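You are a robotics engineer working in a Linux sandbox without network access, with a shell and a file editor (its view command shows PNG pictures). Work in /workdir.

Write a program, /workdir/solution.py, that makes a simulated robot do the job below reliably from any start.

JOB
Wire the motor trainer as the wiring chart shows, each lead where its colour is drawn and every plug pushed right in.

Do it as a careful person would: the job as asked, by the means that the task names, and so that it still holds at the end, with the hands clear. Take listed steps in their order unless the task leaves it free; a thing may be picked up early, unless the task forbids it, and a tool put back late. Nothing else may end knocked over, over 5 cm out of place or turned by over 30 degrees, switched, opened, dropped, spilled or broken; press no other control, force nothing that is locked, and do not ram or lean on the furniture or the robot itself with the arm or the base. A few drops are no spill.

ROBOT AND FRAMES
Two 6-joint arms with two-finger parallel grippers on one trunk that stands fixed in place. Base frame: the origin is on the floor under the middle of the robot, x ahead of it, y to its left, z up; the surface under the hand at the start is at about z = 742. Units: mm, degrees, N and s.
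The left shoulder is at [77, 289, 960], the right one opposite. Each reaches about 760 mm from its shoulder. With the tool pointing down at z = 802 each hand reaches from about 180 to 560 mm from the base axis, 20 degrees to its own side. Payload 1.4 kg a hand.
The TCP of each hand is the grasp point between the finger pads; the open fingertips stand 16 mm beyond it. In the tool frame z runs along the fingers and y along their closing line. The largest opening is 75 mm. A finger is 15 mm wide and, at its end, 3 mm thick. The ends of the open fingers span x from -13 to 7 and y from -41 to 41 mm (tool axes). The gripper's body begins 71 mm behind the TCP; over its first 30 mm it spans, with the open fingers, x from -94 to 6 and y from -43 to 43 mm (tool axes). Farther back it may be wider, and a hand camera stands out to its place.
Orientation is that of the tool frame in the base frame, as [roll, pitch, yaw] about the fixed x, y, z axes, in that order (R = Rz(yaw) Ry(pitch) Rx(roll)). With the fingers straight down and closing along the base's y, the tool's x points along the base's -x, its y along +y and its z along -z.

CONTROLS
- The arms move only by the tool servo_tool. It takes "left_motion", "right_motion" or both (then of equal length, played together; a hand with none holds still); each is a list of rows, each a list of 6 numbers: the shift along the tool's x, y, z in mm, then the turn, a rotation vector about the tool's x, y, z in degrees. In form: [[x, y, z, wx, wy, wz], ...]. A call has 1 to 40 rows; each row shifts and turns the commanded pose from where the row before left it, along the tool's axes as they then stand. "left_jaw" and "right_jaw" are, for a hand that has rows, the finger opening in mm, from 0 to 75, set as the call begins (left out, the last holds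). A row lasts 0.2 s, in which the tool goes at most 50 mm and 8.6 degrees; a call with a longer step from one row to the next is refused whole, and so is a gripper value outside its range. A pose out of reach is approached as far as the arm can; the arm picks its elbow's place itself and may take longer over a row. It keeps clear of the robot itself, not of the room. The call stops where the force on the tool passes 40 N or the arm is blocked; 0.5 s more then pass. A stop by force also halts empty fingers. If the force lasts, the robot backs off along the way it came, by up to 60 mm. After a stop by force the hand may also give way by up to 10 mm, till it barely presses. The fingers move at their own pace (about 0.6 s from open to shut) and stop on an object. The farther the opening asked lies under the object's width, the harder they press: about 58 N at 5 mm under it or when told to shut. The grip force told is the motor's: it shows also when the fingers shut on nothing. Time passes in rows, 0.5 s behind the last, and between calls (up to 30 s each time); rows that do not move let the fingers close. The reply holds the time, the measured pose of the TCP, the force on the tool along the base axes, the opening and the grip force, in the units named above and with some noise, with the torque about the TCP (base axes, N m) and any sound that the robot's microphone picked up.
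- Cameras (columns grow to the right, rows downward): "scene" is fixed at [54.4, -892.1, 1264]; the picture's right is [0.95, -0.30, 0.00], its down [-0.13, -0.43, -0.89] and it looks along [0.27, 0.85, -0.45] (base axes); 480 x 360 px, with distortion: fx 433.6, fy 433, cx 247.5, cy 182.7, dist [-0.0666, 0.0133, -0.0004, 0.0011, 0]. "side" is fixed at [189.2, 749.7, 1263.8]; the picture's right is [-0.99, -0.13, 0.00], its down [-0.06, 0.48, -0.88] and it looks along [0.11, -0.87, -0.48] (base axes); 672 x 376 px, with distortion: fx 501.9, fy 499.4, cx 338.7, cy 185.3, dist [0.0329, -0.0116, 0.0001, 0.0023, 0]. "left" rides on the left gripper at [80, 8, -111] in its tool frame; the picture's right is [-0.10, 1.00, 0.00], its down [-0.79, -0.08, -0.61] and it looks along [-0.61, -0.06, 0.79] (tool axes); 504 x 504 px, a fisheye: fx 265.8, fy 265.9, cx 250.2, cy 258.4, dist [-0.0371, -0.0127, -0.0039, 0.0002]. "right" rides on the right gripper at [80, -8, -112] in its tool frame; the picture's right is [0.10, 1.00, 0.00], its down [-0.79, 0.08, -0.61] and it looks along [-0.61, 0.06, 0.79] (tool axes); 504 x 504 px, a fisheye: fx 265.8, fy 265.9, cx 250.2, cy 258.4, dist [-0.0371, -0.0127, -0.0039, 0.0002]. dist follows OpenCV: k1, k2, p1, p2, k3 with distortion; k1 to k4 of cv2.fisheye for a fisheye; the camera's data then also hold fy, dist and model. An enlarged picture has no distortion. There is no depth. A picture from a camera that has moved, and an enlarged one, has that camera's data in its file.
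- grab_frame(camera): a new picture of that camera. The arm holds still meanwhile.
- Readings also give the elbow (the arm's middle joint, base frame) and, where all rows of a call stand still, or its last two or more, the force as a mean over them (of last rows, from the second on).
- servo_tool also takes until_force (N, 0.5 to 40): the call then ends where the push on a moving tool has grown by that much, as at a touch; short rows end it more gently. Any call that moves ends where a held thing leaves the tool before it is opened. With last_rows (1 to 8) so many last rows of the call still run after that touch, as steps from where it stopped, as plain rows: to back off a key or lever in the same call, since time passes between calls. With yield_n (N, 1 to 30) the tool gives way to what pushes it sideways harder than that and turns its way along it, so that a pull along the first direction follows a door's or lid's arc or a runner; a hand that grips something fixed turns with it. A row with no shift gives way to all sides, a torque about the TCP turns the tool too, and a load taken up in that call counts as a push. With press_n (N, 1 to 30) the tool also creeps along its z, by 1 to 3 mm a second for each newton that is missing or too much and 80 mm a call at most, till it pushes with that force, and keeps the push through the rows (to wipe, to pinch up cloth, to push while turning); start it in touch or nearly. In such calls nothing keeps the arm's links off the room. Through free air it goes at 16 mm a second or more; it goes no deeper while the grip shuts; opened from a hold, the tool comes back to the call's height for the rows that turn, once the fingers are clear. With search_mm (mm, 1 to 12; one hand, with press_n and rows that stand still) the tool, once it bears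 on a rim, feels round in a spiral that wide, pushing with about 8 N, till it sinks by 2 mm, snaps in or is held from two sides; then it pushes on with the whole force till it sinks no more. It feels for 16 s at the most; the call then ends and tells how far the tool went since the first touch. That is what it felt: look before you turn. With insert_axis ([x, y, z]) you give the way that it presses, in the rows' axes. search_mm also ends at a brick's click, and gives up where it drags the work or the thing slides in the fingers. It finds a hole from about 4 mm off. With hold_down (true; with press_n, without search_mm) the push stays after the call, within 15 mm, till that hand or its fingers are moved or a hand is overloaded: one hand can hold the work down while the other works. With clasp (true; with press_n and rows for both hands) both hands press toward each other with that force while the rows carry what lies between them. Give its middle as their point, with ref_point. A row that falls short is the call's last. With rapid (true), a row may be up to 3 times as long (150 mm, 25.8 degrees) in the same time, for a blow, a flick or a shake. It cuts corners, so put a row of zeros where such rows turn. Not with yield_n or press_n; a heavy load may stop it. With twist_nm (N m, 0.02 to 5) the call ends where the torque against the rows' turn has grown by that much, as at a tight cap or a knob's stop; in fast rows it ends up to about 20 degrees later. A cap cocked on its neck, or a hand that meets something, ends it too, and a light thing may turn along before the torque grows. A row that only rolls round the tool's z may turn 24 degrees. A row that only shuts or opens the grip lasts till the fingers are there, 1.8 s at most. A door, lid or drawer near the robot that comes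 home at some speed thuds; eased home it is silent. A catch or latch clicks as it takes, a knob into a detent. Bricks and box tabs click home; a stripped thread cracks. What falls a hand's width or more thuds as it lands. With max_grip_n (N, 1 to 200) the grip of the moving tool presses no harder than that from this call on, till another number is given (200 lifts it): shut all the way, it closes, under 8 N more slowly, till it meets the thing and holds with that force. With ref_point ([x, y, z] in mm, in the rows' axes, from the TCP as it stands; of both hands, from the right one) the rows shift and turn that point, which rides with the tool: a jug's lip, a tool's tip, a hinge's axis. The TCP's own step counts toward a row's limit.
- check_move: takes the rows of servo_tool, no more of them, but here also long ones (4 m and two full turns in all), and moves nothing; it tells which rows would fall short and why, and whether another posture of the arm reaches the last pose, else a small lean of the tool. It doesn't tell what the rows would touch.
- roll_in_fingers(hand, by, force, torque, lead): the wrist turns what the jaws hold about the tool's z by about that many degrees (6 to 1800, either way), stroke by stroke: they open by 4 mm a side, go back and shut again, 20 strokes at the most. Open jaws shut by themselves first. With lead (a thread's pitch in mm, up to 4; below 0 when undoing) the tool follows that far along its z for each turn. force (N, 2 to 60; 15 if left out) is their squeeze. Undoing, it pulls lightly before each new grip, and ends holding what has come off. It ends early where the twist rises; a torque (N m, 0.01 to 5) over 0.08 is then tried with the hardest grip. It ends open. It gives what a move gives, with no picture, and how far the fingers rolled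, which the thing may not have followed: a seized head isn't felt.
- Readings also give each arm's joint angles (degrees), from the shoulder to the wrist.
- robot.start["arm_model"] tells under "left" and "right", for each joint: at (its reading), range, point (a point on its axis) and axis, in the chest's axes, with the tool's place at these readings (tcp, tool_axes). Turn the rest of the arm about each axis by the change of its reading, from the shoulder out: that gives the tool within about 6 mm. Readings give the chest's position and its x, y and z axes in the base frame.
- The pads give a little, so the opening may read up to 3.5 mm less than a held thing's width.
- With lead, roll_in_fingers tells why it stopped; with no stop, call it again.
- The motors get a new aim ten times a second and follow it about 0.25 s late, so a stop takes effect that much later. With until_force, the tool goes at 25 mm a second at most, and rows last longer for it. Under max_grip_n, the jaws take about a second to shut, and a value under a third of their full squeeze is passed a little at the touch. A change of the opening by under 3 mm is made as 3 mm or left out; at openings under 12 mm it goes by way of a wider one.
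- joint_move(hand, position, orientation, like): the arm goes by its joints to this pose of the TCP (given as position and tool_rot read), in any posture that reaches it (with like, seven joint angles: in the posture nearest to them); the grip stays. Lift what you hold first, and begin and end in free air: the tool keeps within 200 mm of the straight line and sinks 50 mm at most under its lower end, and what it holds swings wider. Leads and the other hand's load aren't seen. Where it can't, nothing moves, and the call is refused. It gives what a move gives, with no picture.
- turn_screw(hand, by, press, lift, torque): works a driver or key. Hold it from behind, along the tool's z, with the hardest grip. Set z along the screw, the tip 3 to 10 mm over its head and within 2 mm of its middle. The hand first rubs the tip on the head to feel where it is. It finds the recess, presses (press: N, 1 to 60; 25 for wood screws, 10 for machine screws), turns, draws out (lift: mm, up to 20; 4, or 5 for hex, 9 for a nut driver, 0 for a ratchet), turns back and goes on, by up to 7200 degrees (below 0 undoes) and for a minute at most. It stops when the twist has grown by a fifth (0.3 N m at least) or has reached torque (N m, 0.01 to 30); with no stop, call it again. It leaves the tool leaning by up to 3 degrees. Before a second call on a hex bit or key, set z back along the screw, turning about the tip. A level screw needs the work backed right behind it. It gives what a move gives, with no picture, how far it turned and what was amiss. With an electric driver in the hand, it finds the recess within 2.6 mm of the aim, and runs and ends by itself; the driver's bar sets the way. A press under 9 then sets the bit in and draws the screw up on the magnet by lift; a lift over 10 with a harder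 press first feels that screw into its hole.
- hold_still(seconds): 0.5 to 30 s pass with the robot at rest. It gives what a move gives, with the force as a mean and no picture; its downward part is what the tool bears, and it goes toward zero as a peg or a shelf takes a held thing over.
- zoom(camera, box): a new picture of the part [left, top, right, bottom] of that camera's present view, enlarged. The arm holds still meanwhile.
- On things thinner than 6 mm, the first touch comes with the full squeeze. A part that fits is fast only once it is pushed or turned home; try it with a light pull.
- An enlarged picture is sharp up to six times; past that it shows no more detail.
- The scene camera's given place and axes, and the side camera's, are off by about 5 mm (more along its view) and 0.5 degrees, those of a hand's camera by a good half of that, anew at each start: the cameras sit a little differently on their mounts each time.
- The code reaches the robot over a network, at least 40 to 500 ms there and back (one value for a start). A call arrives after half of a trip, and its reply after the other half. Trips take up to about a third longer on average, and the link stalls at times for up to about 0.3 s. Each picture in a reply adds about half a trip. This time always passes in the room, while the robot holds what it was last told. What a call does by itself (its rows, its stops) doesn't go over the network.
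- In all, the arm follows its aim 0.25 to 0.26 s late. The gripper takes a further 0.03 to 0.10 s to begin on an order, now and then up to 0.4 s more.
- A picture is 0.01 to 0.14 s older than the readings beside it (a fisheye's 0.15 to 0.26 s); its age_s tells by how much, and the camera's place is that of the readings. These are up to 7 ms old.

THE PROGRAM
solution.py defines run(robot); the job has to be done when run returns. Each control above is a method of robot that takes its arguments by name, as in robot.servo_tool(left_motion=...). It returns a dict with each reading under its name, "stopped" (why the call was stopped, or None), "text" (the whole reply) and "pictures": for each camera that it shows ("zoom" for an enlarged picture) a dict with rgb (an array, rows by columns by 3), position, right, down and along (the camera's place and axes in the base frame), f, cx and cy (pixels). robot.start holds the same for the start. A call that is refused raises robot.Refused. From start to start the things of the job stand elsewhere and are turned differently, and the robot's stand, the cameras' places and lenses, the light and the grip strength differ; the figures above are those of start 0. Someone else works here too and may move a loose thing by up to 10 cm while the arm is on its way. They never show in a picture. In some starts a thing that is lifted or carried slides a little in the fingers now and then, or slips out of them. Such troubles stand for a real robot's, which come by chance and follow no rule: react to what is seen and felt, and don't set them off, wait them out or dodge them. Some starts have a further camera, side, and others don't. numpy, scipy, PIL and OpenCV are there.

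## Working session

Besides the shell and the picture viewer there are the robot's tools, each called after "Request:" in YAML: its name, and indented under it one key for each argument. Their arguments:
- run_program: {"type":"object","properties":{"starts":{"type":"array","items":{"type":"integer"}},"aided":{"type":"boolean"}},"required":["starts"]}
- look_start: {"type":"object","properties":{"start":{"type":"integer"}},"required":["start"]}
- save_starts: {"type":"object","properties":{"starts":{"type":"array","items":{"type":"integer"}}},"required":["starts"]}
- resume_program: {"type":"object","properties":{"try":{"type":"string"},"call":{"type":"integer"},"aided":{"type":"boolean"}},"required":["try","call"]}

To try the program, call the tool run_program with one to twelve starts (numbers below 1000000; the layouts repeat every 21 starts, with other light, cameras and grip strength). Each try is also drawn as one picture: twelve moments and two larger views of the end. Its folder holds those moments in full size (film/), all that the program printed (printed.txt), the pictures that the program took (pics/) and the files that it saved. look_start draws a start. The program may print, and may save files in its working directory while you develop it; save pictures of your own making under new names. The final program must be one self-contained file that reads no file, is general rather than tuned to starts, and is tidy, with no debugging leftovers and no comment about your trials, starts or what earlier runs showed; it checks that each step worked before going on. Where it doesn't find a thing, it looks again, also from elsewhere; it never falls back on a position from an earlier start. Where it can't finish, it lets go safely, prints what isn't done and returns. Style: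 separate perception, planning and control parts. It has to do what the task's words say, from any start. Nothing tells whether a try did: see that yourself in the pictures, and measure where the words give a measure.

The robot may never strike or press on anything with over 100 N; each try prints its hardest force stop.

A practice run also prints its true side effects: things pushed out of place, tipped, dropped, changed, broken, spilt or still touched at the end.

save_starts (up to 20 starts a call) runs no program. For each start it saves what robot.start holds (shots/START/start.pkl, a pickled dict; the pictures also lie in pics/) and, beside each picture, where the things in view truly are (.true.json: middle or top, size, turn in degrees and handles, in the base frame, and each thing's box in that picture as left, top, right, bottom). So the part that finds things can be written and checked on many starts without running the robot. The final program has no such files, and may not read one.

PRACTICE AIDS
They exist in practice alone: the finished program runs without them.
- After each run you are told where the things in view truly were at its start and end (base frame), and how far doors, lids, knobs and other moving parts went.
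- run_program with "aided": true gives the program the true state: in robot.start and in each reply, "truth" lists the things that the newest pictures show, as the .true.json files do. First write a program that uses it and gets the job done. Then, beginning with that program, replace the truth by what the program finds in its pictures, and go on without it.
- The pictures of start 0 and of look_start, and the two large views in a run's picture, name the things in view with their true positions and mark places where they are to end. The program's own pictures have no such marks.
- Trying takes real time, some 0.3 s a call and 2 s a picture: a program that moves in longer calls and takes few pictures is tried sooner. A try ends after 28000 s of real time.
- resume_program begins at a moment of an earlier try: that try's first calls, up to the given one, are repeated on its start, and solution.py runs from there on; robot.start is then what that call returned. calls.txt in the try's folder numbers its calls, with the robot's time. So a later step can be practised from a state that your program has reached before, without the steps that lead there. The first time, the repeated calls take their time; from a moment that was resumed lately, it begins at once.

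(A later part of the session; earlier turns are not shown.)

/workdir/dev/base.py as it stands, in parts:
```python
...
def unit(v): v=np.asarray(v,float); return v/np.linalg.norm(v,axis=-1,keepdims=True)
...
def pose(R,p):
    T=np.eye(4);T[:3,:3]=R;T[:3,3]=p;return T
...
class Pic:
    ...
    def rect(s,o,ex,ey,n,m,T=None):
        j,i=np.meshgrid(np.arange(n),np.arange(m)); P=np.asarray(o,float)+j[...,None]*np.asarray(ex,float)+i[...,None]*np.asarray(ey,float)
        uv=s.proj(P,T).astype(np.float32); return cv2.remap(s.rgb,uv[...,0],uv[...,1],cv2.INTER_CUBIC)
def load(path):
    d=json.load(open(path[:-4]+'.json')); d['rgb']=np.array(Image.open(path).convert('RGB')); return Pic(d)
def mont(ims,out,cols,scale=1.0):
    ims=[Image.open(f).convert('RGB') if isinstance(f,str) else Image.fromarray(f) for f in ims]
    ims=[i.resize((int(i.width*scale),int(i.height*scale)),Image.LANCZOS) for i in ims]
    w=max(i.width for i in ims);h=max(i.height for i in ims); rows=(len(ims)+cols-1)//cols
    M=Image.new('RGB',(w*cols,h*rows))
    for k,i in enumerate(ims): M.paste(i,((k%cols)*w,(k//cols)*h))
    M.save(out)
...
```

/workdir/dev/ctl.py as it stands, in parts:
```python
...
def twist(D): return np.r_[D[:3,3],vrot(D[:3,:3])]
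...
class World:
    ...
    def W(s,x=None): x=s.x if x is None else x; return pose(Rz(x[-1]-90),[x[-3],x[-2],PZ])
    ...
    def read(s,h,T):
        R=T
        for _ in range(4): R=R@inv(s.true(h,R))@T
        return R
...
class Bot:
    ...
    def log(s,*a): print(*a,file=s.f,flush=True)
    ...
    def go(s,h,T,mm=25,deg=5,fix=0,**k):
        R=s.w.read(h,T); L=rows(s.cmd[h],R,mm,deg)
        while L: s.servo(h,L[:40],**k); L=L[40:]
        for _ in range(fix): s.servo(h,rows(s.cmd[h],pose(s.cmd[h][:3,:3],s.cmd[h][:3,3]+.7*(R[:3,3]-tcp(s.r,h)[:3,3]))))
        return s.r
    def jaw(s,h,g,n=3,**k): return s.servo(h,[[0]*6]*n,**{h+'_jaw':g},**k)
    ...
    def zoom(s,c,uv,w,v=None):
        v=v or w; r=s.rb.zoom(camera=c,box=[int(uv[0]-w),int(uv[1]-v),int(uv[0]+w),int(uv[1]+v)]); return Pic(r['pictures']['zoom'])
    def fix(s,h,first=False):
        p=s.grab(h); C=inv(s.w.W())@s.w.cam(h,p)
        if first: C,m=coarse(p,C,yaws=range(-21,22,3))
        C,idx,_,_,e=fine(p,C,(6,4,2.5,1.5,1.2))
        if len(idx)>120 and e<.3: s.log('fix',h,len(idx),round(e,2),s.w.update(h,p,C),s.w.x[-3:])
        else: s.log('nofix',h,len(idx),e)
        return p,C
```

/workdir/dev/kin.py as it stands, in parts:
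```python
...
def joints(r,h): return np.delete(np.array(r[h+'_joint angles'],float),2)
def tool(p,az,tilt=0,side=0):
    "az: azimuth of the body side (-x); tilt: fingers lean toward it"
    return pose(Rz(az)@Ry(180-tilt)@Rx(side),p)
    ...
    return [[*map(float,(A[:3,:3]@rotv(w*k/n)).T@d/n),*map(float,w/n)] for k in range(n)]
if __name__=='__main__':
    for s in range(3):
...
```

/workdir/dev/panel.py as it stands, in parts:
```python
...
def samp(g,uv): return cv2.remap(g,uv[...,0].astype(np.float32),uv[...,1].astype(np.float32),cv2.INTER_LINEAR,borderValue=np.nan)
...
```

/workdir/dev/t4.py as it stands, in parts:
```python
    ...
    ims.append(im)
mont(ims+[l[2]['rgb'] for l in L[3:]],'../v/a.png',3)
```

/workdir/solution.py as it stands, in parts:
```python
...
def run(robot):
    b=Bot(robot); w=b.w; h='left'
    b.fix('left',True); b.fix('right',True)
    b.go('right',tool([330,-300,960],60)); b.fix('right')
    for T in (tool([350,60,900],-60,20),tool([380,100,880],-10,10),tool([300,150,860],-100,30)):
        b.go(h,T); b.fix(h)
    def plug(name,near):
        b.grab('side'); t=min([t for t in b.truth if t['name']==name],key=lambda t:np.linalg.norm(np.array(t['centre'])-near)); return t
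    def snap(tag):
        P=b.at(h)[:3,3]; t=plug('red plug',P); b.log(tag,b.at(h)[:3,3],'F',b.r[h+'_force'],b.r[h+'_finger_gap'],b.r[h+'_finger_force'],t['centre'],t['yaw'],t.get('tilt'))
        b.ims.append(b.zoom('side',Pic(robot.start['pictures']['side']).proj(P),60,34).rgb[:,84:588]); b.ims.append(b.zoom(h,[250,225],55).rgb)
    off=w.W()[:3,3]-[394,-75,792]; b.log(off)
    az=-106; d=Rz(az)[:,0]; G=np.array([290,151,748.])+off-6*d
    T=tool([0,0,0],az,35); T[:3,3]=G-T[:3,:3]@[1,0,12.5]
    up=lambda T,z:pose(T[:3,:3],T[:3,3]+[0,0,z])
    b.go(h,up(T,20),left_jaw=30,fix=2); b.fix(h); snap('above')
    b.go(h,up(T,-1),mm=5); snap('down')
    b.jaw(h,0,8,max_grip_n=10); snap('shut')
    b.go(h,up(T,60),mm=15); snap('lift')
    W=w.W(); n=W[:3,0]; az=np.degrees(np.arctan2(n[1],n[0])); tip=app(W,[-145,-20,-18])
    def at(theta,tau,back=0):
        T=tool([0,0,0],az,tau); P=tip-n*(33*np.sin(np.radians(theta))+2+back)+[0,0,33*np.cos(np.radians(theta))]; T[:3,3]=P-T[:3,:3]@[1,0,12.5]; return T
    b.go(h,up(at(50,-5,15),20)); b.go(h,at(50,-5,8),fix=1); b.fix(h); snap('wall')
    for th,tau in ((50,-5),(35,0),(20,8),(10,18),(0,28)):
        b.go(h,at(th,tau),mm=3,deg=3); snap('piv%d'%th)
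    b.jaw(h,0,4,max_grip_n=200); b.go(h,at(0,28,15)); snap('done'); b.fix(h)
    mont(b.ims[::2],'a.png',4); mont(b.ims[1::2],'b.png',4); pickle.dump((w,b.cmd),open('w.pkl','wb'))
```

Request:
run_program:
  starts: [0]
  aided: true

```text
start 0: the program ran to its end; ended at 54 s after 62 calls; force stops 0; side effects: mt red lead b is still touched; picture: runs/006_start0/film.png
truly, at the start (base frame, mm): red patch lead middle [292.0, 246.0, 745.0]; red plug middle [250.0, 156.0, 748.0], turned 162.0 degrees; red plug middle [290.0, 151.0, 748.0], turned 164.0 degrees; black patch lead middle [350.0, 220.0, 745.0]; black plug middle [329.0, 126.0, 748.0], turned -4.0 degrees; black plug middle [371.0, 125.0, 748.0], turned 2.0 degrees; yellow patch lead middle [534.0, 247.0, 745.0]; yellow plug middle [467.0, 177.0, 748.0], turned -29.0 degrees; yellow plug middle [503.0, 155.0, 748.0], turned -29.0 degrees; green patch lead middle [274.0, -375.0, 745.0]; green plug middle [234.0, -287.0, 748.0], turned -169.0 degrees; green plug middle [275.0, -278.0, 748.0], turned 13.0 degrees; blue patch lead middle [358.0, -416.0, 745.0]; blue plug middle [352.0, -319.0, 748.0], turned -9.0 degrees; blue plug middle [393.0, -326.0, 748.0], turned 170.0 degrees; orange patch lead middle [425.0, -369.0, 745.0]
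truly, at the end (base frame, mm): red patch lead middle [341.0, 197.0, 768.0]; red plug middle [250.0, 154.0, 748.0], turned 132.0 degrees; red plug middle [343.0, 93.0, 793.0], turned -73.0 degrees; black patch lead middle [350.0, 220.0, 745.0]; black plug middle [329.0, 126.0, 748.0], turned -4.0 degrees; black plug middle [371.0, 125.0, 748.0], turned 0.0 degrees; yellow patch lead middle [534.0, 247.0, 745.0]; yellow plug middle [467.0, 177.0, 748.0], turned -29.0 degrees; yellow plug middle [503.0, 155.0, 748.0], turned -29.0 degrees; green patch lead middle [274.0, -375.0, 745.0]; green plug middle [234.0, -287.0, 748.0], turned -169.0 degrees; green plug middle [275.0, -278.0, 748.0], turned 13.0 degrees; blue patch lead middle [358.0, -416.0, 745.0]; blue plug middle [352.0, -319.0, 748.0], turned -9.0 degrees; blue plug middle [393.0, -326.0, 748.0], turned 170.0 degrees; orange patch lead middle [425.0, -369.0, 745.0]
```

```bash
cd /workdir; d=$(ls -d runs/*|tail -1); cat $d/log.txt; cp $d/a.png $d/b.png v/
```

```text
fix left 478 0.14 [ 38.8  -97.03   0.02   2.11  -0.68  -7.76] [388.08 -75.84   7.68]
fix right 566 0.16 [-3.68 -2.96  2.6   1.88  2.46 -0.69] [395.17 -71.85   8.77]
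fix right 248 0.16 [-1.78  0.64 -3.27  0.15  1.04  0.13] [387.57 -75.75   7.62]
fix left 180 0.23 [ 5.65 -0.41 -3.28 -0.6   0.28 -0.5 ] [385.66 -73.7    8.01]
fix left 522 0.09 [-0.71 -1.11  1.79  0.45  0.04  0.08] [385.12 -67.77   7.82]
fix left 249 0.17 [ 0.41 -3.8  -0.57  1.11 -1.01 -0.43] [384.25 -67.77   8.2 ]
[-9.75  7.23  0.  ]
nofix left 55 0.20252197521526677
above [282.67 169.88 777.74] F [0.2, -0.5, 1.1] 29.4 0.0 [290.0, 151.0, 748.0] 164.0 90
down [284.08 169.61 763.27] F [-1.6, 1.5, 9.4] 29.4 0.0 [290.0, 151.0, 748.0] 164.0 90
shut [286.03 167.85 763.55] F [-0.7, 1.1, 6.2] 11.5 23.7 [289.0, 151.0, 748.0] -17.0 90
lift [281.2  168.54 816.87] F [0.6, -0.2, -0.5] 11.5 23.0 [286.0, 151.0, 803.0] -16.0 90
fix left 140 0.15 [-1.37  0.2  -1.27 -0.37 -0.51 -0.12] [384.43 -67.69   8.11]
wall [338.43 107.04 807.  ] F [-1.2, 0.6, 0.2] 11.5 22.5 [349.0, 96.0, 786.0] -82.0 49
piv50 [339.64  99.14 807.75] F [-1.3, 0.6, -0.5] 11.5 22.5 [351.0, 88.0, 787.0] -82.0 49
piv35 [337.28 100.31 810.51] F [1.5, -0.2, -1.2] 11.5 22.8 [347.0, 89.0, 790.0] -82.0 52
piv20 [334.1  102.11 812.55] F [4.1, -0.4, -2.0] 11.5 22.6 [345.0, 90.0, 792.0] -80.0 58
piv10 [332.38 106.35 809.7 ] F [0.9, 1.6, -0.2] 11.5 22.5 [344.0, 91.0, 791.0] -78.0 66
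piv0 [330.94 109.85 805.13] F [2.8, 1.9, -1.9] 11.5 23.0 [343.0, 93.0, 787.0] -74.0 74
done [330.09 111.41 809.58] F [0.5, 0.7, -1.1] 10.9 58.3 [343.0, 93.0, 793.0] -73.0 77
fix left 129 0.16 [-1.4  -0.99 -1.2   0.59 -0.18  0.46] [385.55 -67.46   7.96]
```

View /workdir/v/a.png

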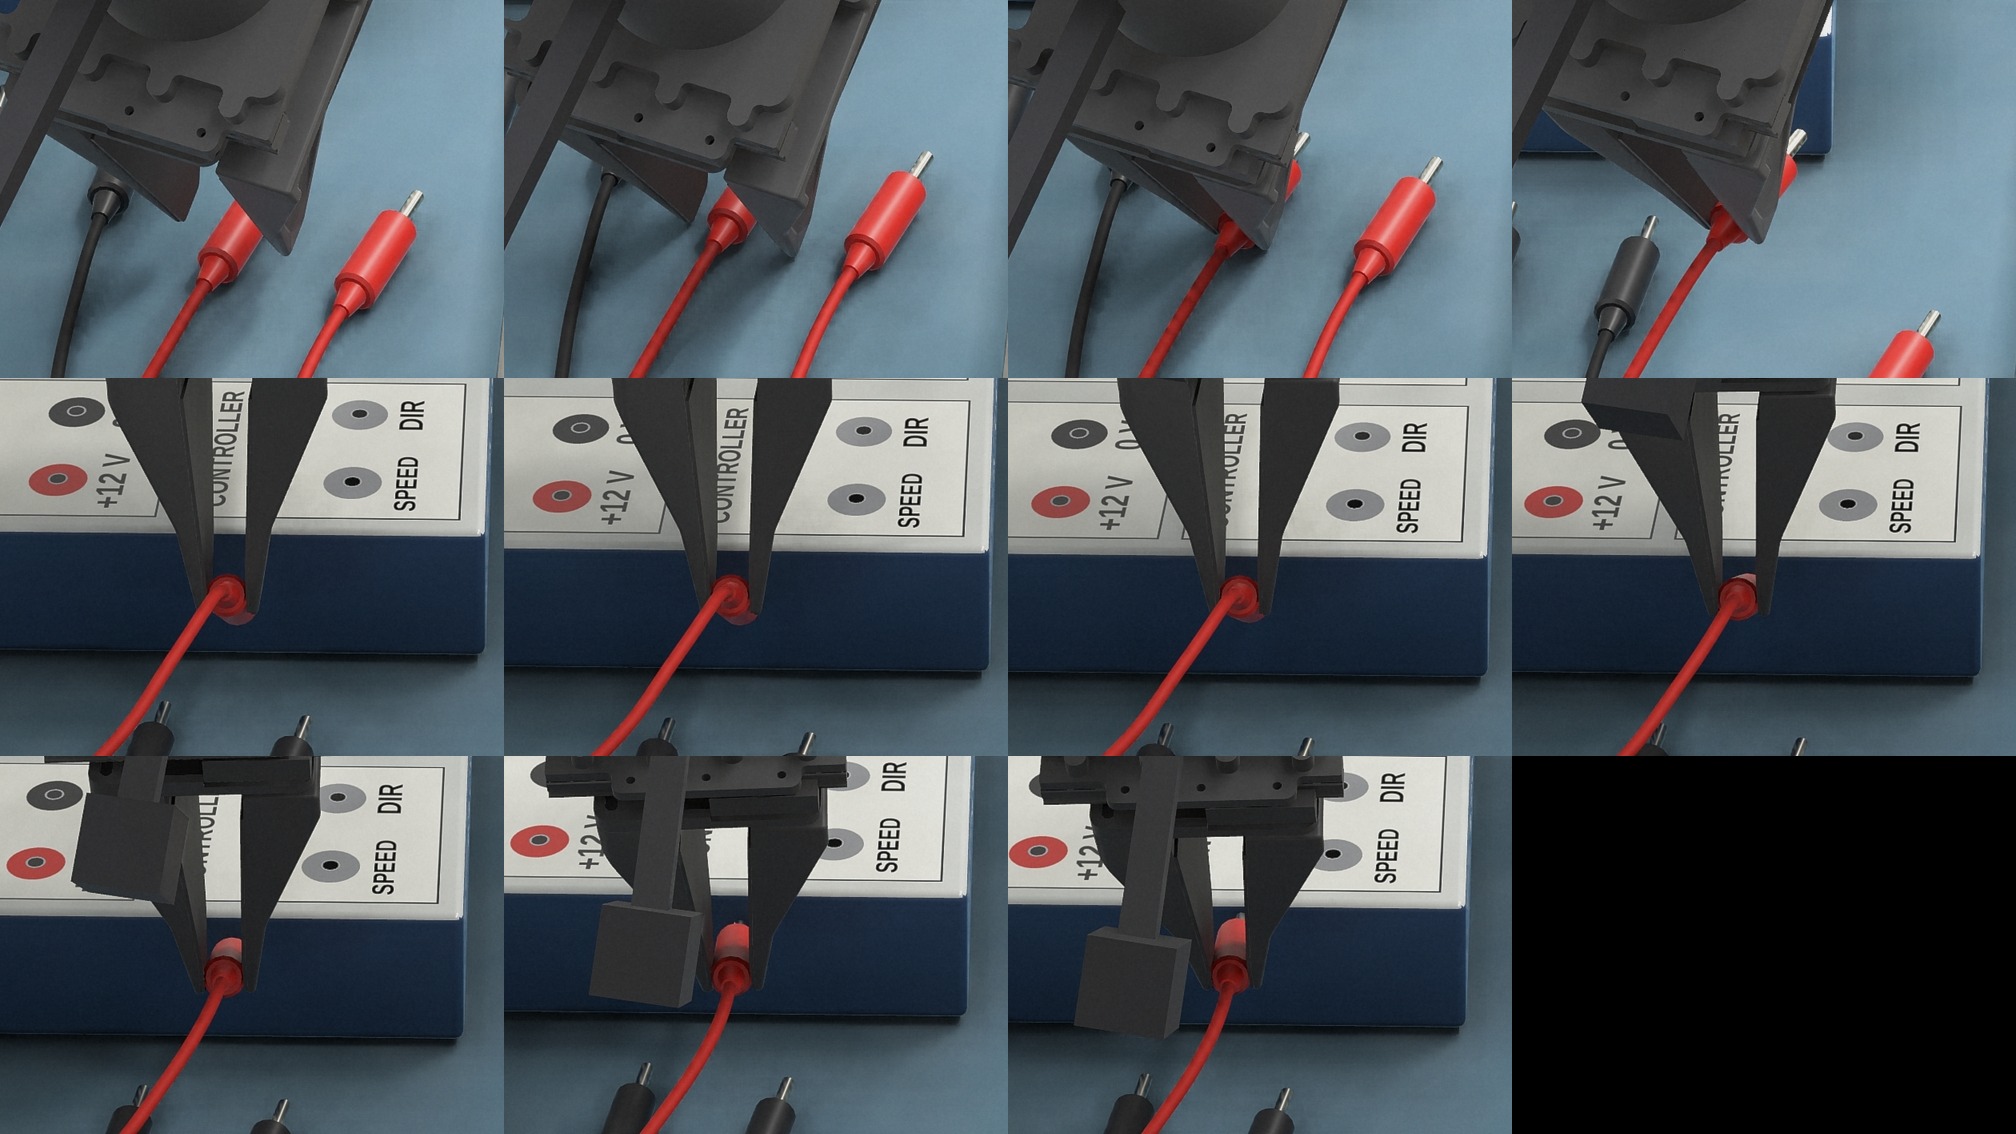

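```bash
cd /workdir; python3 - <<'E'
s=open('solution.py').read()
s=s.replace("b.go(h,at(th,tau),mm=3,deg=3); snap('piv%d'%th)","b.go(h,at(th,tau),mm=3,deg=3); b.log(at(th,tau)[:3,3],b.cmd[h][:3,3],tcp(b.r,h)[:3,3],twist(inv(b.cmd[h])@tcp(b.r,h)),joints(b.r,h),ik(h,b.cmd[h]),[(k,v) for k,v in b.r.items() if not k.startswith(('left_','right_','chest','text','truth'))])")
open('solution.py','w').write(s)
E
```

```text
(no output)
```

Request:
run_program:
  starts: [0]
  aided: true

```text
start 0: the program ran to its end; ended at 50 s after 47 calls; force stops 0; side effects: mt red lead b is still touched; picture: runs/007_start0/film.png
truly, at the start (base frame, mm): red patch lead middle [292.0, 246.0, 745.0]; red plug middle [250.0, 156.0, 748.0], turned 162.0 degrees; red plug middle [290.0, 151.0, 748.0], turned 164.0 degrees; black patch lead middle [350.0, 220.0, 745.0]; black plug middle [329.0, 126.0, 748.0], turned -4.0 degrees; black plug middle [371.0, 125.0, 748.0], turned 2.0 degrees; yellow patch lead middle [534.0, 247.0, 745.0]; yellow plug middle [467.0, 177.0, 748.0], turned -29.0 degrees; yellow plug middle [503.0, 155.0, 748.0], turned -29.0 degrees; green patch lead middle [274.0, -375.0, 745.0]; green plug middle [234.0, -287.0, 748.0], turned -169.0 degrees; green plug middle [275.0, -278.0, 748.0], turned 13.0 degrees; blue patch lead middle [358.0, -416.0, 745.0]; blue plug middle [352.0, -319.0, 748.0], turned -9.0 degrees; blue plug middle [393.0, -326.0, 748.0], turned 170.0 degrees; orange patch lead middle [425.0, -369.0, 745.0]
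truly, at the end (base frame, mm): red patch lead middle [342.0, 195.0, 772.0]; red plug middle [250.0, 155.0, 748.0], turned 130.0 degrees; red plug middle [345.0, 92.0, 792.0], turned -72.0 degrees; black patch lead middle [350.0, 220.0, 745.0]; black plug middle [329.0, 126.0, 748.0], turned -4.0 degrees; black plug middle [371.0, 125.0, 748.0], turned 2.0 degrees; yellow patch lead middle [534.0, 247.0, 745.0]; yellow plug middle [467.0, 177.0, 748.0], turned -29.0 degrees; yellow plug middle [503.0, 155.0, 748.0], turned -29.0 degrees; green patch lead middle [274.0, -375.0, 745.0]; green plug middle [234.0, -287.0, 748.0], turned -169.0 degrees; green plug middle [275.0, -278.0, 748.0], turned 13.0 degrees; blue patch lead middle [358.0, -416.0, 745.0]; blue plug middle [352.0, -319.0, 748.0], turned -9.0 degrees; blue plug middle [393.0, -326.0, 748.0], turned 170.0 degrees; orange patch lead middle [425.0, -369.0, 745.0]
```

```bash
cd /workdir; d=$(ls -d runs/*|tail -1); tail -8 $d/log.txt
```

```text
wall [338.49 107.07 807.39] F [-0.3, 1.3, 0.4] 11.5 11.6 [349.0, 96.0, 787.0] -81.0 49
[339.92  97.56 807.58] [344.07  86.98 808.08] [344.5  88.8 808.8] [ 1.78  0.68 -0.63  0.07 -0.06 -0.15] [ 42.1  36.1  97.8  47.9  92.1 -39.8] [ 42.4   36.3   97.64  47.75  92.13 -39.63] [('stopped', None), ('clock', 40.4), ("left joints allow a turn about the tool's z of", [80.0, -160.0]), ('pictures', {})]
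[340.67  92.35 813.53] [345.58  81.65 814.61] [342.6  89.4 811.8] [ 8.2  -1.91  2.45  0.41  2.21 -0.29] [ 41.4  33.6 100.5  45.5  90.  -40.4] [ 41.46  32.95 100.55  44.27  88.9  -40.61] [('stopped', None), ('clock', 41.7), ("left joints allow a turn about the tool's z of", [70.0, -160.0]), ('pictures', {})]
[341.51  86.52 817.53] [347.49  75.74 819.43] [340.7  90.9 814.1] [16.64 -4.71  2.28  0.88  4.49 -0.89] [ 39.4  29.3 106.   40.3  85.8 -41.7] [ 39.58  28.26 106.13  37.37  83.45 -42.1 ] [('stopped', None), ('clock', 43.0), ("left joints allow a turn about the tool's z of", [70.0, -170.0]), ('pictures', {})]
[342.    83.16 818.7 ] [349.12  72.62 821.46] [340.6  94.  813.8] [23.58 -5.61 -0.74  0.97  5.45 -1.52] [ 36.   24.  114.2  31.4  79.  -43.9] [ 36.53  23.18 113.97  27.6   76.03 -43.85] [('stopped', None), ('clock', 44.5), ("left joints allow a turn about the tool's z of", [70.0, -170.0]), ('pictures', {})]
[342.52  79.54 818.51] [350.41  69.54 821.95] [339.6  97.6 810.3] [31.07 -7.06 -4.95  0.32  7.28 -2.82] [ 32.6  20.1 122.   22.1  72.7 -44.6] [ 33.25  19.55 121.49  17.14  68.02 -44.85] [('stopped', None), ('clock', 46.1), ("left joints allow a turn about the tool's z of", [70.0, -170.0]), ('pictures', {})]
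done [332.24 110.05 809.97] F [2.3, 0.2, 0.6] 10.9 52.3 [345.0, 92.0, 792.0] -72.0 68
fix left 129 0.19 [-0.3  -0.64 -1.24  0.61 -0.24  0.4 ] [385.52 -67.56   7.96]
```

```bash
cd /workdir; python3 - <<'E'
s=open('solution.py').read()
i=s.index("    b.go(h,up(at(50,-5,15),20))")
s=s[:i]+'''    b.go(h,up(at(45,-10,15),20)); b.go(h,at(45,-10,8),fix=1); b.fix(h); snap('wall')
    b.jaw(h,0,4,max_grip_n=3); snap('light')
    for th,tau in ((45,-10),(30,-10),(15,-10),(0,-10),(0,0),(0,10),(0,20),(0,28),(-8,28)):
        b.go(h,at(th,tau),mm=3,deg=3); snap('piv%d %d'%(th,tau)); b.log('    ',twist(inv(b.cmd[h])@tcp(b.r,h)))
    b.jaw(h,0,4,max_grip_n=200); b.go(h,at(0,28,15)); snap('done'); b.fix(h)
    mont(b.ims[8::2],'a.png',4,.7); mont(b.ims[1::2],'b.png',4,.7); pickle.dump((w,b.cmd),open('w.pkl','wb'))
'''
open('solution.py','w').write(s)
E
```

```text
(no output)
```

Request:
run_program:
  starts: [0]
  aided: true

```text
start 0: the program ran to its end; ended at 68 s after 82 calls; force stops 0; side effects: mt red lead b is still touched; mt red lead is still touched; picture: runs/008_start0/film.png
truly, at the start (base frame, mm): red patch lead middle [292.0, 246.0, 745.0]; red plug middle [250.0, 156.0, 748.0], turned 162.0 degrees; red plug middle [290.0, 151.0, 748.0], turned 164.0 degrees; black patch lead middle [350.0, 220.0, 745.0]; black plug middle [329.0, 126.0, 748.0], turned -4.0 degrees; black plug middle [371.0, 125.0, 748.0], turned 2.0 degrees; yellow patch lead middle [534.0, 247.0, 745.0]; yellow plug middle [467.0, 177.0, 748.0], turned -29.0 degrees; yellow plug middle [503.0, 155.0, 748.0], turned -29.0 degrees; green patch lead middle [274.0, -375.0, 745.0]; green plug middle [234.0, -287.0, 748.0], turned -169.0 degrees; green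 plug middle [275.0, -278.0, 748.0], turned 13.0 degrees; blue patch lead middle [358.0, -416.0, 745.0]; blue plug middle [352.0, -319.0, 748.0], turned -9.0 degrees; blue plug middle [393.0, -326.0, 748.0], turned 170.0 degrees; orange patch lead middle [425.0, -369.0, 745.0]
truly, at the end (base frame, mm): red patch lead middle [347.0, 168.0, 808.0]; red plug middle [251.0, 150.0, 751.0], turned 139.0 degrees; red plug middle [348.0, 83.0, 790.0], turned -96.0 degrees; black patch lead middle [350.0, 220.0, 745.0]; black plug middle [329.0, 126.0, 748.0], turned -4.0 degrees; black plug middle [371.0, 125.0, 748.0], turned 2.0 degrees; yellow patch lead middle [534.0, 247.0, 745.0]; yellow plug middle [467.0, 177.0, 748.0], turned -29.0 degrees; yellow plug middle [503.0, 155.0, 748.0], turned -29.0 degrees; green patch lead middle [274.0, -375.0, 745.0]; green plug middle [234.0, -287.0, 748.0], turned -169.0 degrees; green plug middle [275.0, -278.0, 748.0], turned 13.0 degrees; blue patch lead middle [358.0, -416.0, 745.0]; blue plug middle [352.0, -319.0, 748.0], turned -9.0 degrees; blue plug middle [393.0, -326.0, 748.0], turned 170.0 degrees; orange patch lead middle [425.0, -369.0, 745.0]
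```

```bash
cd /workdir; d=$(ls -d runs/*|tail -1); tail -24 $d/log.txt; cp $d/a.png $d/b.png v/
```

```text
lift [282.53 171.06 816.63] F [-0.1, 0.2, -0.9] 11.8 8.0 [287.0, 151.0, 803.0] -14.0 90
fix left 169 0.24 [-1.96 -1.17 -1.92 -0.85  0.19 -0.48] [386.14 -66.12   8.13]
wall [341.23 106.61 808.59] F [-1.3, 1.0, 0.6] 11.8 7.7 [350.0, 94.0, 787.0] -83.0 44
light [342.33 105.17 808.06] F [-0.4, -0.7, -0.4] 11.8 6.7 [351.0, 93.0, 786.0] -84.0 45
piv45 -10 [340.57  98.55 809.68] F [-0.9, 1.7, 0.5] 11.8 6.0 [350.0, 87.0, 787.0] -84.0 44
     [ 3.03 -0.31  0.26  0.36  0.17 -0.08]
piv30 -10 [340.28  94.55 814.91] F [-1.9, 3.1, -0.2] 11.8 6.5 [349.0, 84.0, 792.0] -87.0 37
     [ 5.95 -1.23  0.75  0.39  0.79 -0.17]
piv15 -10 [341.43  88.45 819.12] F [-2.2, 3.4, -0.3] 11.8 6.2 [350.0, 81.0, 795.0] -92.0 27
     [ 7.88 -0.98  0.15  0.5   1.32 -0.16]
piv0 -10 [342.55  80.49 821.01] F [-1.0, 2.9, -0.8] 11.8 6.4 [351.0, 76.0, 796.0] -94.0 15
     [ 8.52 -1.05 -0.51  0.5   1.65 -0.06]
piv0 0 [341.11  82.06 818.25] F [1.7, 0.4, 0.3] 11.8 6.2 [349.0, 76.0, 792.0] -96.0 15
     [ 8.02 -2.53  1.24  0.39  2.64 -0.18]
piv0 10 [340.29  84.33 817.47] F [1.3, 0.4, 0.2] 11.8 6.5 [348.0, 76.0, 791.0] -96.0 15
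     [ 8.38 -3.01  0.57  0.45  2.59 -0.46]
piv0 20 [339.5   86.28 815.68] F [1.5, -1.0, 0.3] 11.8 6.3 [348.0, 76.0, 789.0] -95.0 15
     [ 8.66 -3.54  0.47  0.35  2.5  -0.94]
piv0 28 [338.96  87.68 814.32] F [1.1, -0.5, -0.3] 11.8 6.9 [348.0, 76.0, 788.0] -95.0 15
     [ 8.78 -3.88  0.07  0.31  2.75 -0.92]
piv-8 28 [338.19  86.39 814.06] F [-1.2, 1.8, -0.4] 11.8 6.5 [349.0, 75.0, 788.0] -95.0 14
     [11.85 -4.75 -1.78  0.42  2.47 -0.93]
done [337.92  96.99 816.27] F [2.1, -1.1, -0.9] 10.9 57.9 [348.0, 83.0, 790.0] -96.0 16
fix left 178 0.15 [ 0.51 -0.65 -0.26  0.88 -0.2   0.09] [387.54 -65.7    7.96]
```

View /workdir/v/b.png

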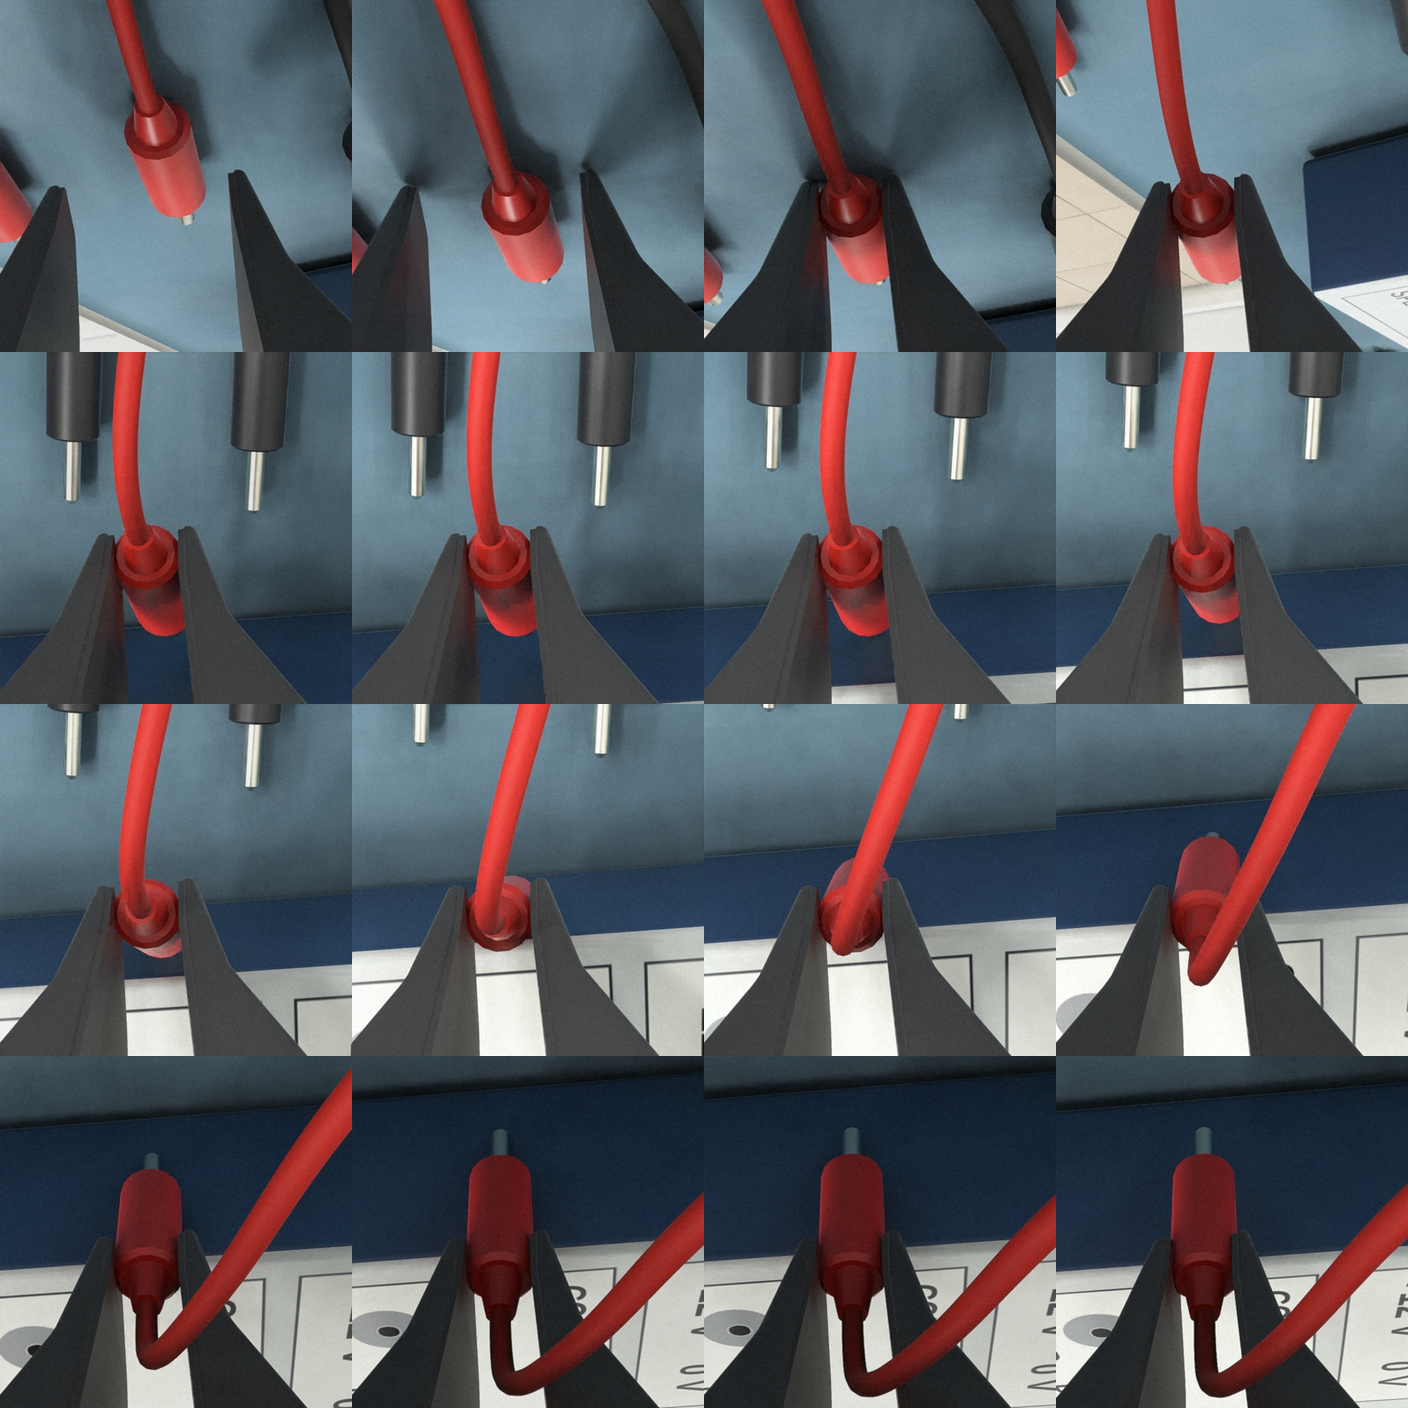

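```bash
cd /workdir; tail -2 runs/008_start0/calls.txt; cat > solution.py <<'E'
import sys; sys.path.insert(0,'/workdir/dev')
from ctl import *
def run(robot):
    w,cmd=pickle.load(open('/workdir/runs/008_start0/w.pkl','rb'))
    class S: start={'left_position':[0,0,0],'right_position':[0,0,0],'left_tool_rot':[0,0,0],'right_tool_rot':[0,0,0]}
    b=Bot(S,w); b.rb=robot; b.cmd=cmd; h='left'; b.jaw(h,0,1)
    up=lambda T,z:pose(T[:3,:3],T[:3,3]+[0,0,z])
    b.go(h,up(b.at(h),50)); out=[]
    for xy,z in (([-100,60],15),([-119,34],10),([-119,-58],10)):
        T=tool([0,0,0],-45,12); tip=np.array([1,0,12.5])+38*np.array([np.sin(.21),0,np.cos(.21)]); T[:3,3]=app(w.W(),[*xy,z])-T[:3,:3]@tip
        b.go(h,T,fix=1); p,C=b.fix(h); z=b.zoom(h,[250,200],48); out.append((p,C,z)); b.ims.append(z.rgb)
    b.ims.append(p.rgb)
    mont(b.ims,'a.png',4); pickle.dump((w,b.cmd,out),open('w.pkl','wb'))
E
```

```text
81 67.4 s zoom
82 67.8 s grab_frame
```

Request:
resume_program:
  try: "008_start0"
  call: 82
  aided: true

```text
start 0: the program ran to its end; ended at 81 s after 14 calls; force stops 0; side effects: mt red lead b is still touched; mt red lead is still touched; picture: runs/009_start0/film.png
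truly, at the start (base frame, mm): red patch lead middle [292.0, 246.0, 745.0]; red plug middle [250.0, 156.0, 748.0], turned 162.0 degrees; red plug middle [290.0, 151.0, 748.0], turned 164.0 degrees; black patch lead middle [350.0, 220.0, 745.0]; black plug middle [329.0, 126.0, 748.0], turned -4.0 degrees; black plug middle [371.0, 125.0, 748.0], turned 2.0 degrees; yellow patch lead middle [534.0, 247.0, 745.0]; yellow plug middle [467.0, 177.0, 748.0], turned -29.0 degrees; yellow plug middle [503.0, 155.0, 748.0], turned -29.0 degrees; green patch lead middle [274.0, -375.0, 745.0]; green plug middle [234.0, -287.0, 748.0], turned -169.0 degrees; green plug middle [275.0, -278.0, 748.0], turned 13.0 degrees; blue patch lead middle [358.0, -416.0, 745.0]; blue plug middle [352.0, -319.0, 748.0], turned -9.0 degrees; blue plug middle [393.0, -326.0, 748.0], turned 170.0 degrees; orange patch lead middle [425.0, -369.0, 745.0]
truly, at the end (base frame, mm): red patch lead middle [338.0, 108.0, 826.0]; red plug middle [254.0, 140.0, 751.0], turned 101.0 degrees; red plug middle [318.0, 37.0, 825.0], turned -59.0 degrees; black patch lead middle [350.0, 220.0, 745.0]; black plug middle [329.0, 126.0, 748.0], turned -4.0 degrees; black plug middle [371.0, 125.0, 748.0], turned 2.0 degrees; yellow patch lead middle [534.0, 247.0, 745.0]; yellow plug middle [467.0, 177.0, 748.0], turned -29.0 degrees; yellow plug middle [503.0, 155.0, 748.0], turned -29.0 degrees; green patch lead middle [274.0, -375.0, 745.0]; green plug middle [234.0, -287.0, 748.0], turned -169.0 degrees; green plug middle [275.0, -278.0, 748.0], turned 13.0 degrees; blue patch lead middle [358.0, -416.0, 745.0]; blue plug middle [352.0, -319.0, 748.0], turned -9.0 degrees; blue plug middle [393.0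, -326.0, 748.0], turned 170.0 degrees; orange patch lead middle [425.0, -369.0, 745.0]
```

```bash
cd /workdir; d=$(ls -d runs/*|tail -1); tail -24 $d/log.txt; cp $d/a.png v/; tail -2 $d/calls.txt
```

```text
fix left 487 0.11 [-0.52 -2.75  0.87  0.66  0.32  0.32] [389.82 -64.97   7.74]
fix left 444 0.11 [-0.51 -1.29 -0.15  0.46  0.06  0.31] [390.61 -64.31   7.76]
fix left 337 0.12 [ 0.62 -1.24  0.48  0.63  0.2   0.21] [390.13 -64.3    7.64]
95 79.8 s grab_frame
96 80.4 s zoom
```

View /workdir/v/a.png

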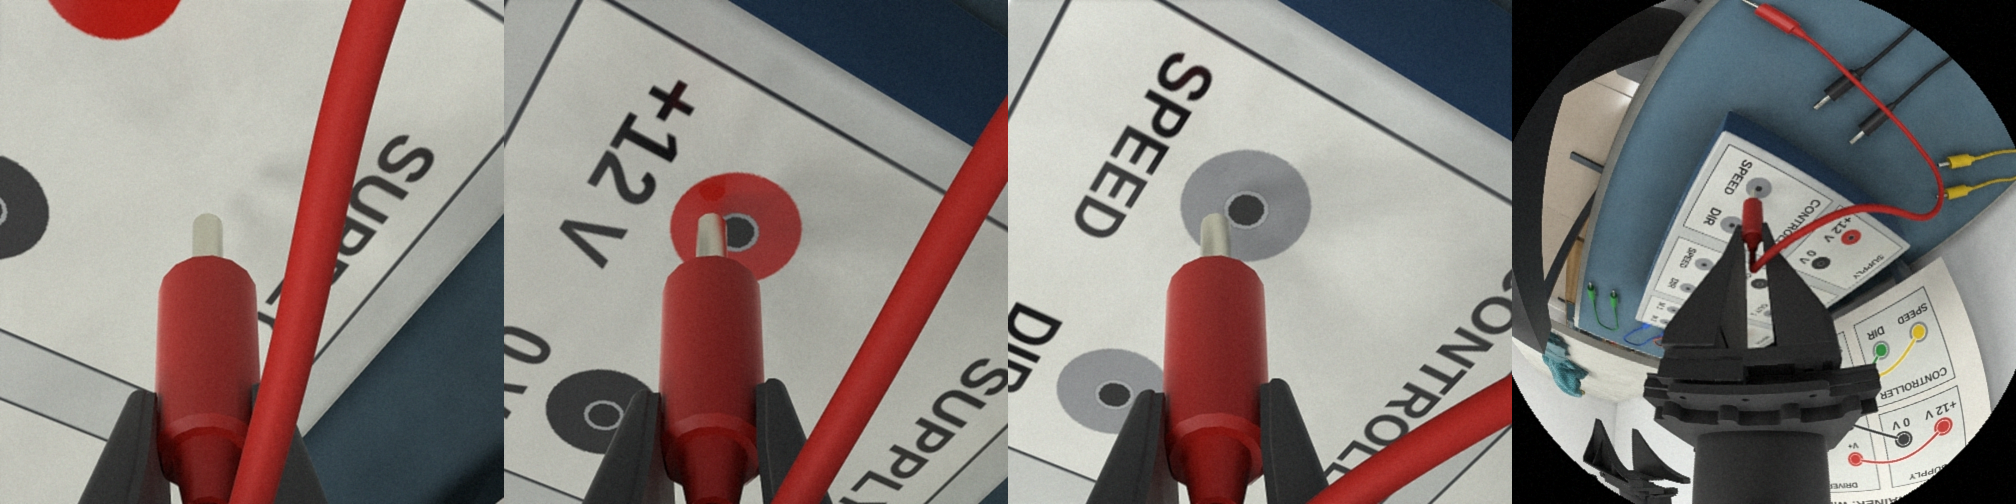

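```bash
cd /workdir/dev; cat > t6.py <<'E'
from ctl import *
p=load('../runs/003_start0/pics/004_zoom.png')
ims=[]
for a,b in (([338,111],[168,216]),([446,176],[275,290])):
    A,B=p.hit(a,748),p.hit(b,748); d=unit(B-A); n=unit(np.cross(d,A-p.T[:3,3])); print(np.linalg.norm(B-A),A,B,np.degrees(np.arccos(d@unit(A-p.T[:3,3]))))
    im=p.rect(A-5*d-9*n,d/20,n/20,1300,360)
    for k in range(0,65,5): cv2.line(im,(k*20,0),(k*20,30),(255,255,255)); cv2.putText(im,str(k-5),(k*20,45),0,.5,(255,255,255))
    for k in (-6,-2,2,6): cv2.line(im,(0,180+k*20),(60,180+k*20),(255,255,255))
    ims.append(im)
mont(ims,'../v/a.png',1)
E
python3 t6.py
```

```text
52.933580508902885 [489.35 129.97 748.  ] [516.4  175.47 748.  ] 116.16421256717226
53.708807885196386 [452.81 151.67 748.  ] [479.74 198.14 748.  ] 117.562542768014
```

View /workdir/v/a.png

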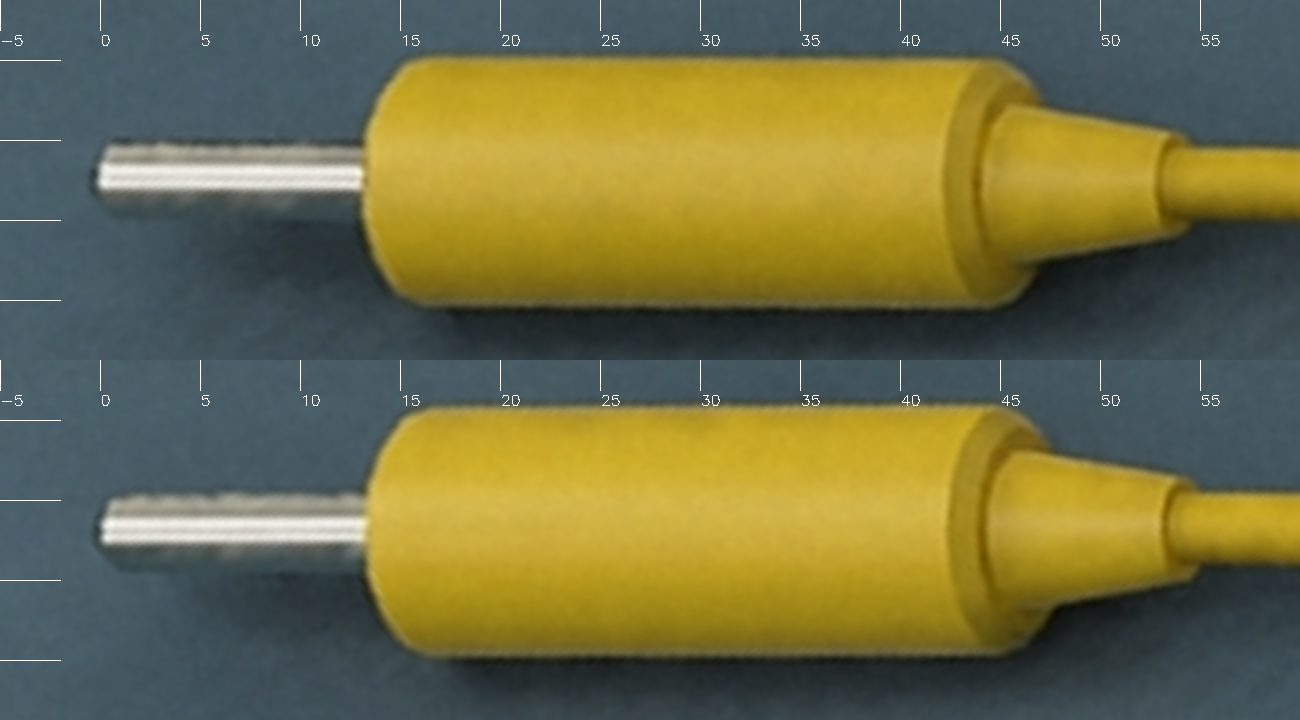

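```bash
cd /workdir/dev; cat > plug.py <<'E'
from ctl import *
BODY=np.array([(16,5.2),(16.8,6),(45.2,6),(46,5.2)]); PIN=np.array([(0,1.2),(.8,2),(16,2)])
def outline(p,tip,a,prof,step):
    "tip, a (towards the tip) in the camera frame -> points, normals (pixels)"
    u=unit(np.cross(a,tip)); v=np.cross(a,u); t=np.linspace(0,2*np.pi,48,endpoint=False)
    ring=np.cos(t)[:,None]*u+np.sin(t)[:,None]*v
    P=tip-prof[:,0,None,None]*a+prof[:,1,None,None]*ring
    P=P.reshape(-1,3); uv=p.px(P); k=cv2.convexHull(uv.astype(np.float32),returnPoints=False)[:,0]
    loc=np.stack([np.repeat(prof[:,0],48),(prof[:,1,None]*np.cos(t)).ravel(),(prof[:,1,None]*np.sin(t)).ravel()],1)
    k=np.r_[k,k[0]]; L=np.r_[0,np.cumsum(np.linalg.norm(np.diff(uv[k],axis=0),axis=1))]; s=np.arange(0,L[-1],step)
    q=np.stack([np.interp(s,L,loc[k,i]) for i in range(3)],1); j=np.searchsorted(L,s,'right')-1
    e=unit(uv[k[j+1]]-uv[k[j]]); n=np.stack([e[:,1],-e[:,0]],1)
    return q,n,uv[k]
def place(q,tip,a):
    u=unit(np.cross(a,tip)); v=np.cross(a,u); return tip-q[:,:1]*a+q[:,1:2]*u+q[:,2:]*v
def fit(p,par,x,sig,Rs=(12,8,5,3,3),smax=37,draw=None):
    im=cv2.GaussianBlur(p.rgb.astype(np.float32),(0,0),1); x0=x.copy()
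    for R in Rs:
        tip,a=par(x); q,n,hull=outline(p,tip,a,BODY,4); q2,n2,_=outline(p,tip,a,PIN,2)
        k=q[:,0]<smax; k2=np.array([cv2.pointPolygonTest(hull.astype(np.float32),tuple(map(float,u)),True)<-4 for u in p.px(place(q2,tip,a))])
        q=np.r_[q[k],q2[k2]]; n=np.r_[n[k],n2[k2]]; uv=p.px(place(q,tip,a)); t=np.arange(-R-1,R+1.1,.5)
        pr=samp(im,uv[:,None]+t[:,None]*n[:,None]); g=np.linalg.norm(pr[:,2:]-pr[:,:-2],axis=2); g=np.nan_to_num(g)
        j=np.clip((g*np.exp(-.5*(t[1:-1]/R)**2)).argmax(1),1,g.shape[1]-2); i=np.arange(len(j))
        o=t[1:-1][j]+.5*np.clip(.5*(g[i,j-1]-g[i,j+1])/(g[i,j-1]-2*g[i,j]+g[i,j+1]-1e-9),-1,1); w=np.clip(g[i,j]/10,0,1); ob=uv+o[:,None]*n
        f=lambda x:np.r_[((p.px(place(q,*par(x)))-ob)*n).sum(1)*w,(x-x0)/sig]
        s=least_squares(f,x,loss='cauchy',f_scale=R/5); x=s.x
    if draw is not None:
        for u in p.px(place(q,*par(x))): cv2.circle(draw,tuple(np.int32(u*16)),12,(0,255,0),-1,8,4)
    return x,np.median(np.abs(s.fun[:-len(x)]))
def inhand(X):
    Xi=inv(X)
    def par(x):
        a=Ry(x[3])@Rx(x[4])[:,2]; return app(Xi,x[:3]),Xi[:3,:3]@a
    return par
if __name__=='__main__':
    w,cmd,out=pickle.load(open('../runs/009_start0/w.pkl','rb')); ims=[]
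    for p,C,z in out:
        im=z.rgb.copy(); X=w.X['left']
        ray=X[:3,:3]@z.ray([207,218]); tip=X[:3,3]+ray*178
        x,e=fit(z,inhand(X),np.r_[tip,12,0],np.array([20,20,20,20,5]),draw=im); ims.append(im)
        T=C@inv(X); print(x,e,app(T,x[:3]),T[:3,:3]@Ry(x[3])@Rx(x[4])[:,2])
    mont(ims,'../v/a.png',3)
E
python3 plug.py
```

```text
[11.24 -4.37 50.21  8.47  0.71] 0.20827980610499197 [-101.56   58.03   14.37] [ 0.06  0.04 -1.  ]
[11.22 -4.32 50.28  8.51  0.6 ] 0.21714423164873312 [-121.73   29.02    6.04] [ 0.05  0.03 -1.  ]
[11.31 -4.36 50.04  8.5   0.72] 0.22520893652120874 [-119.84  -62.83    8.97] [ 0.05  0.03 -1.  ]
```

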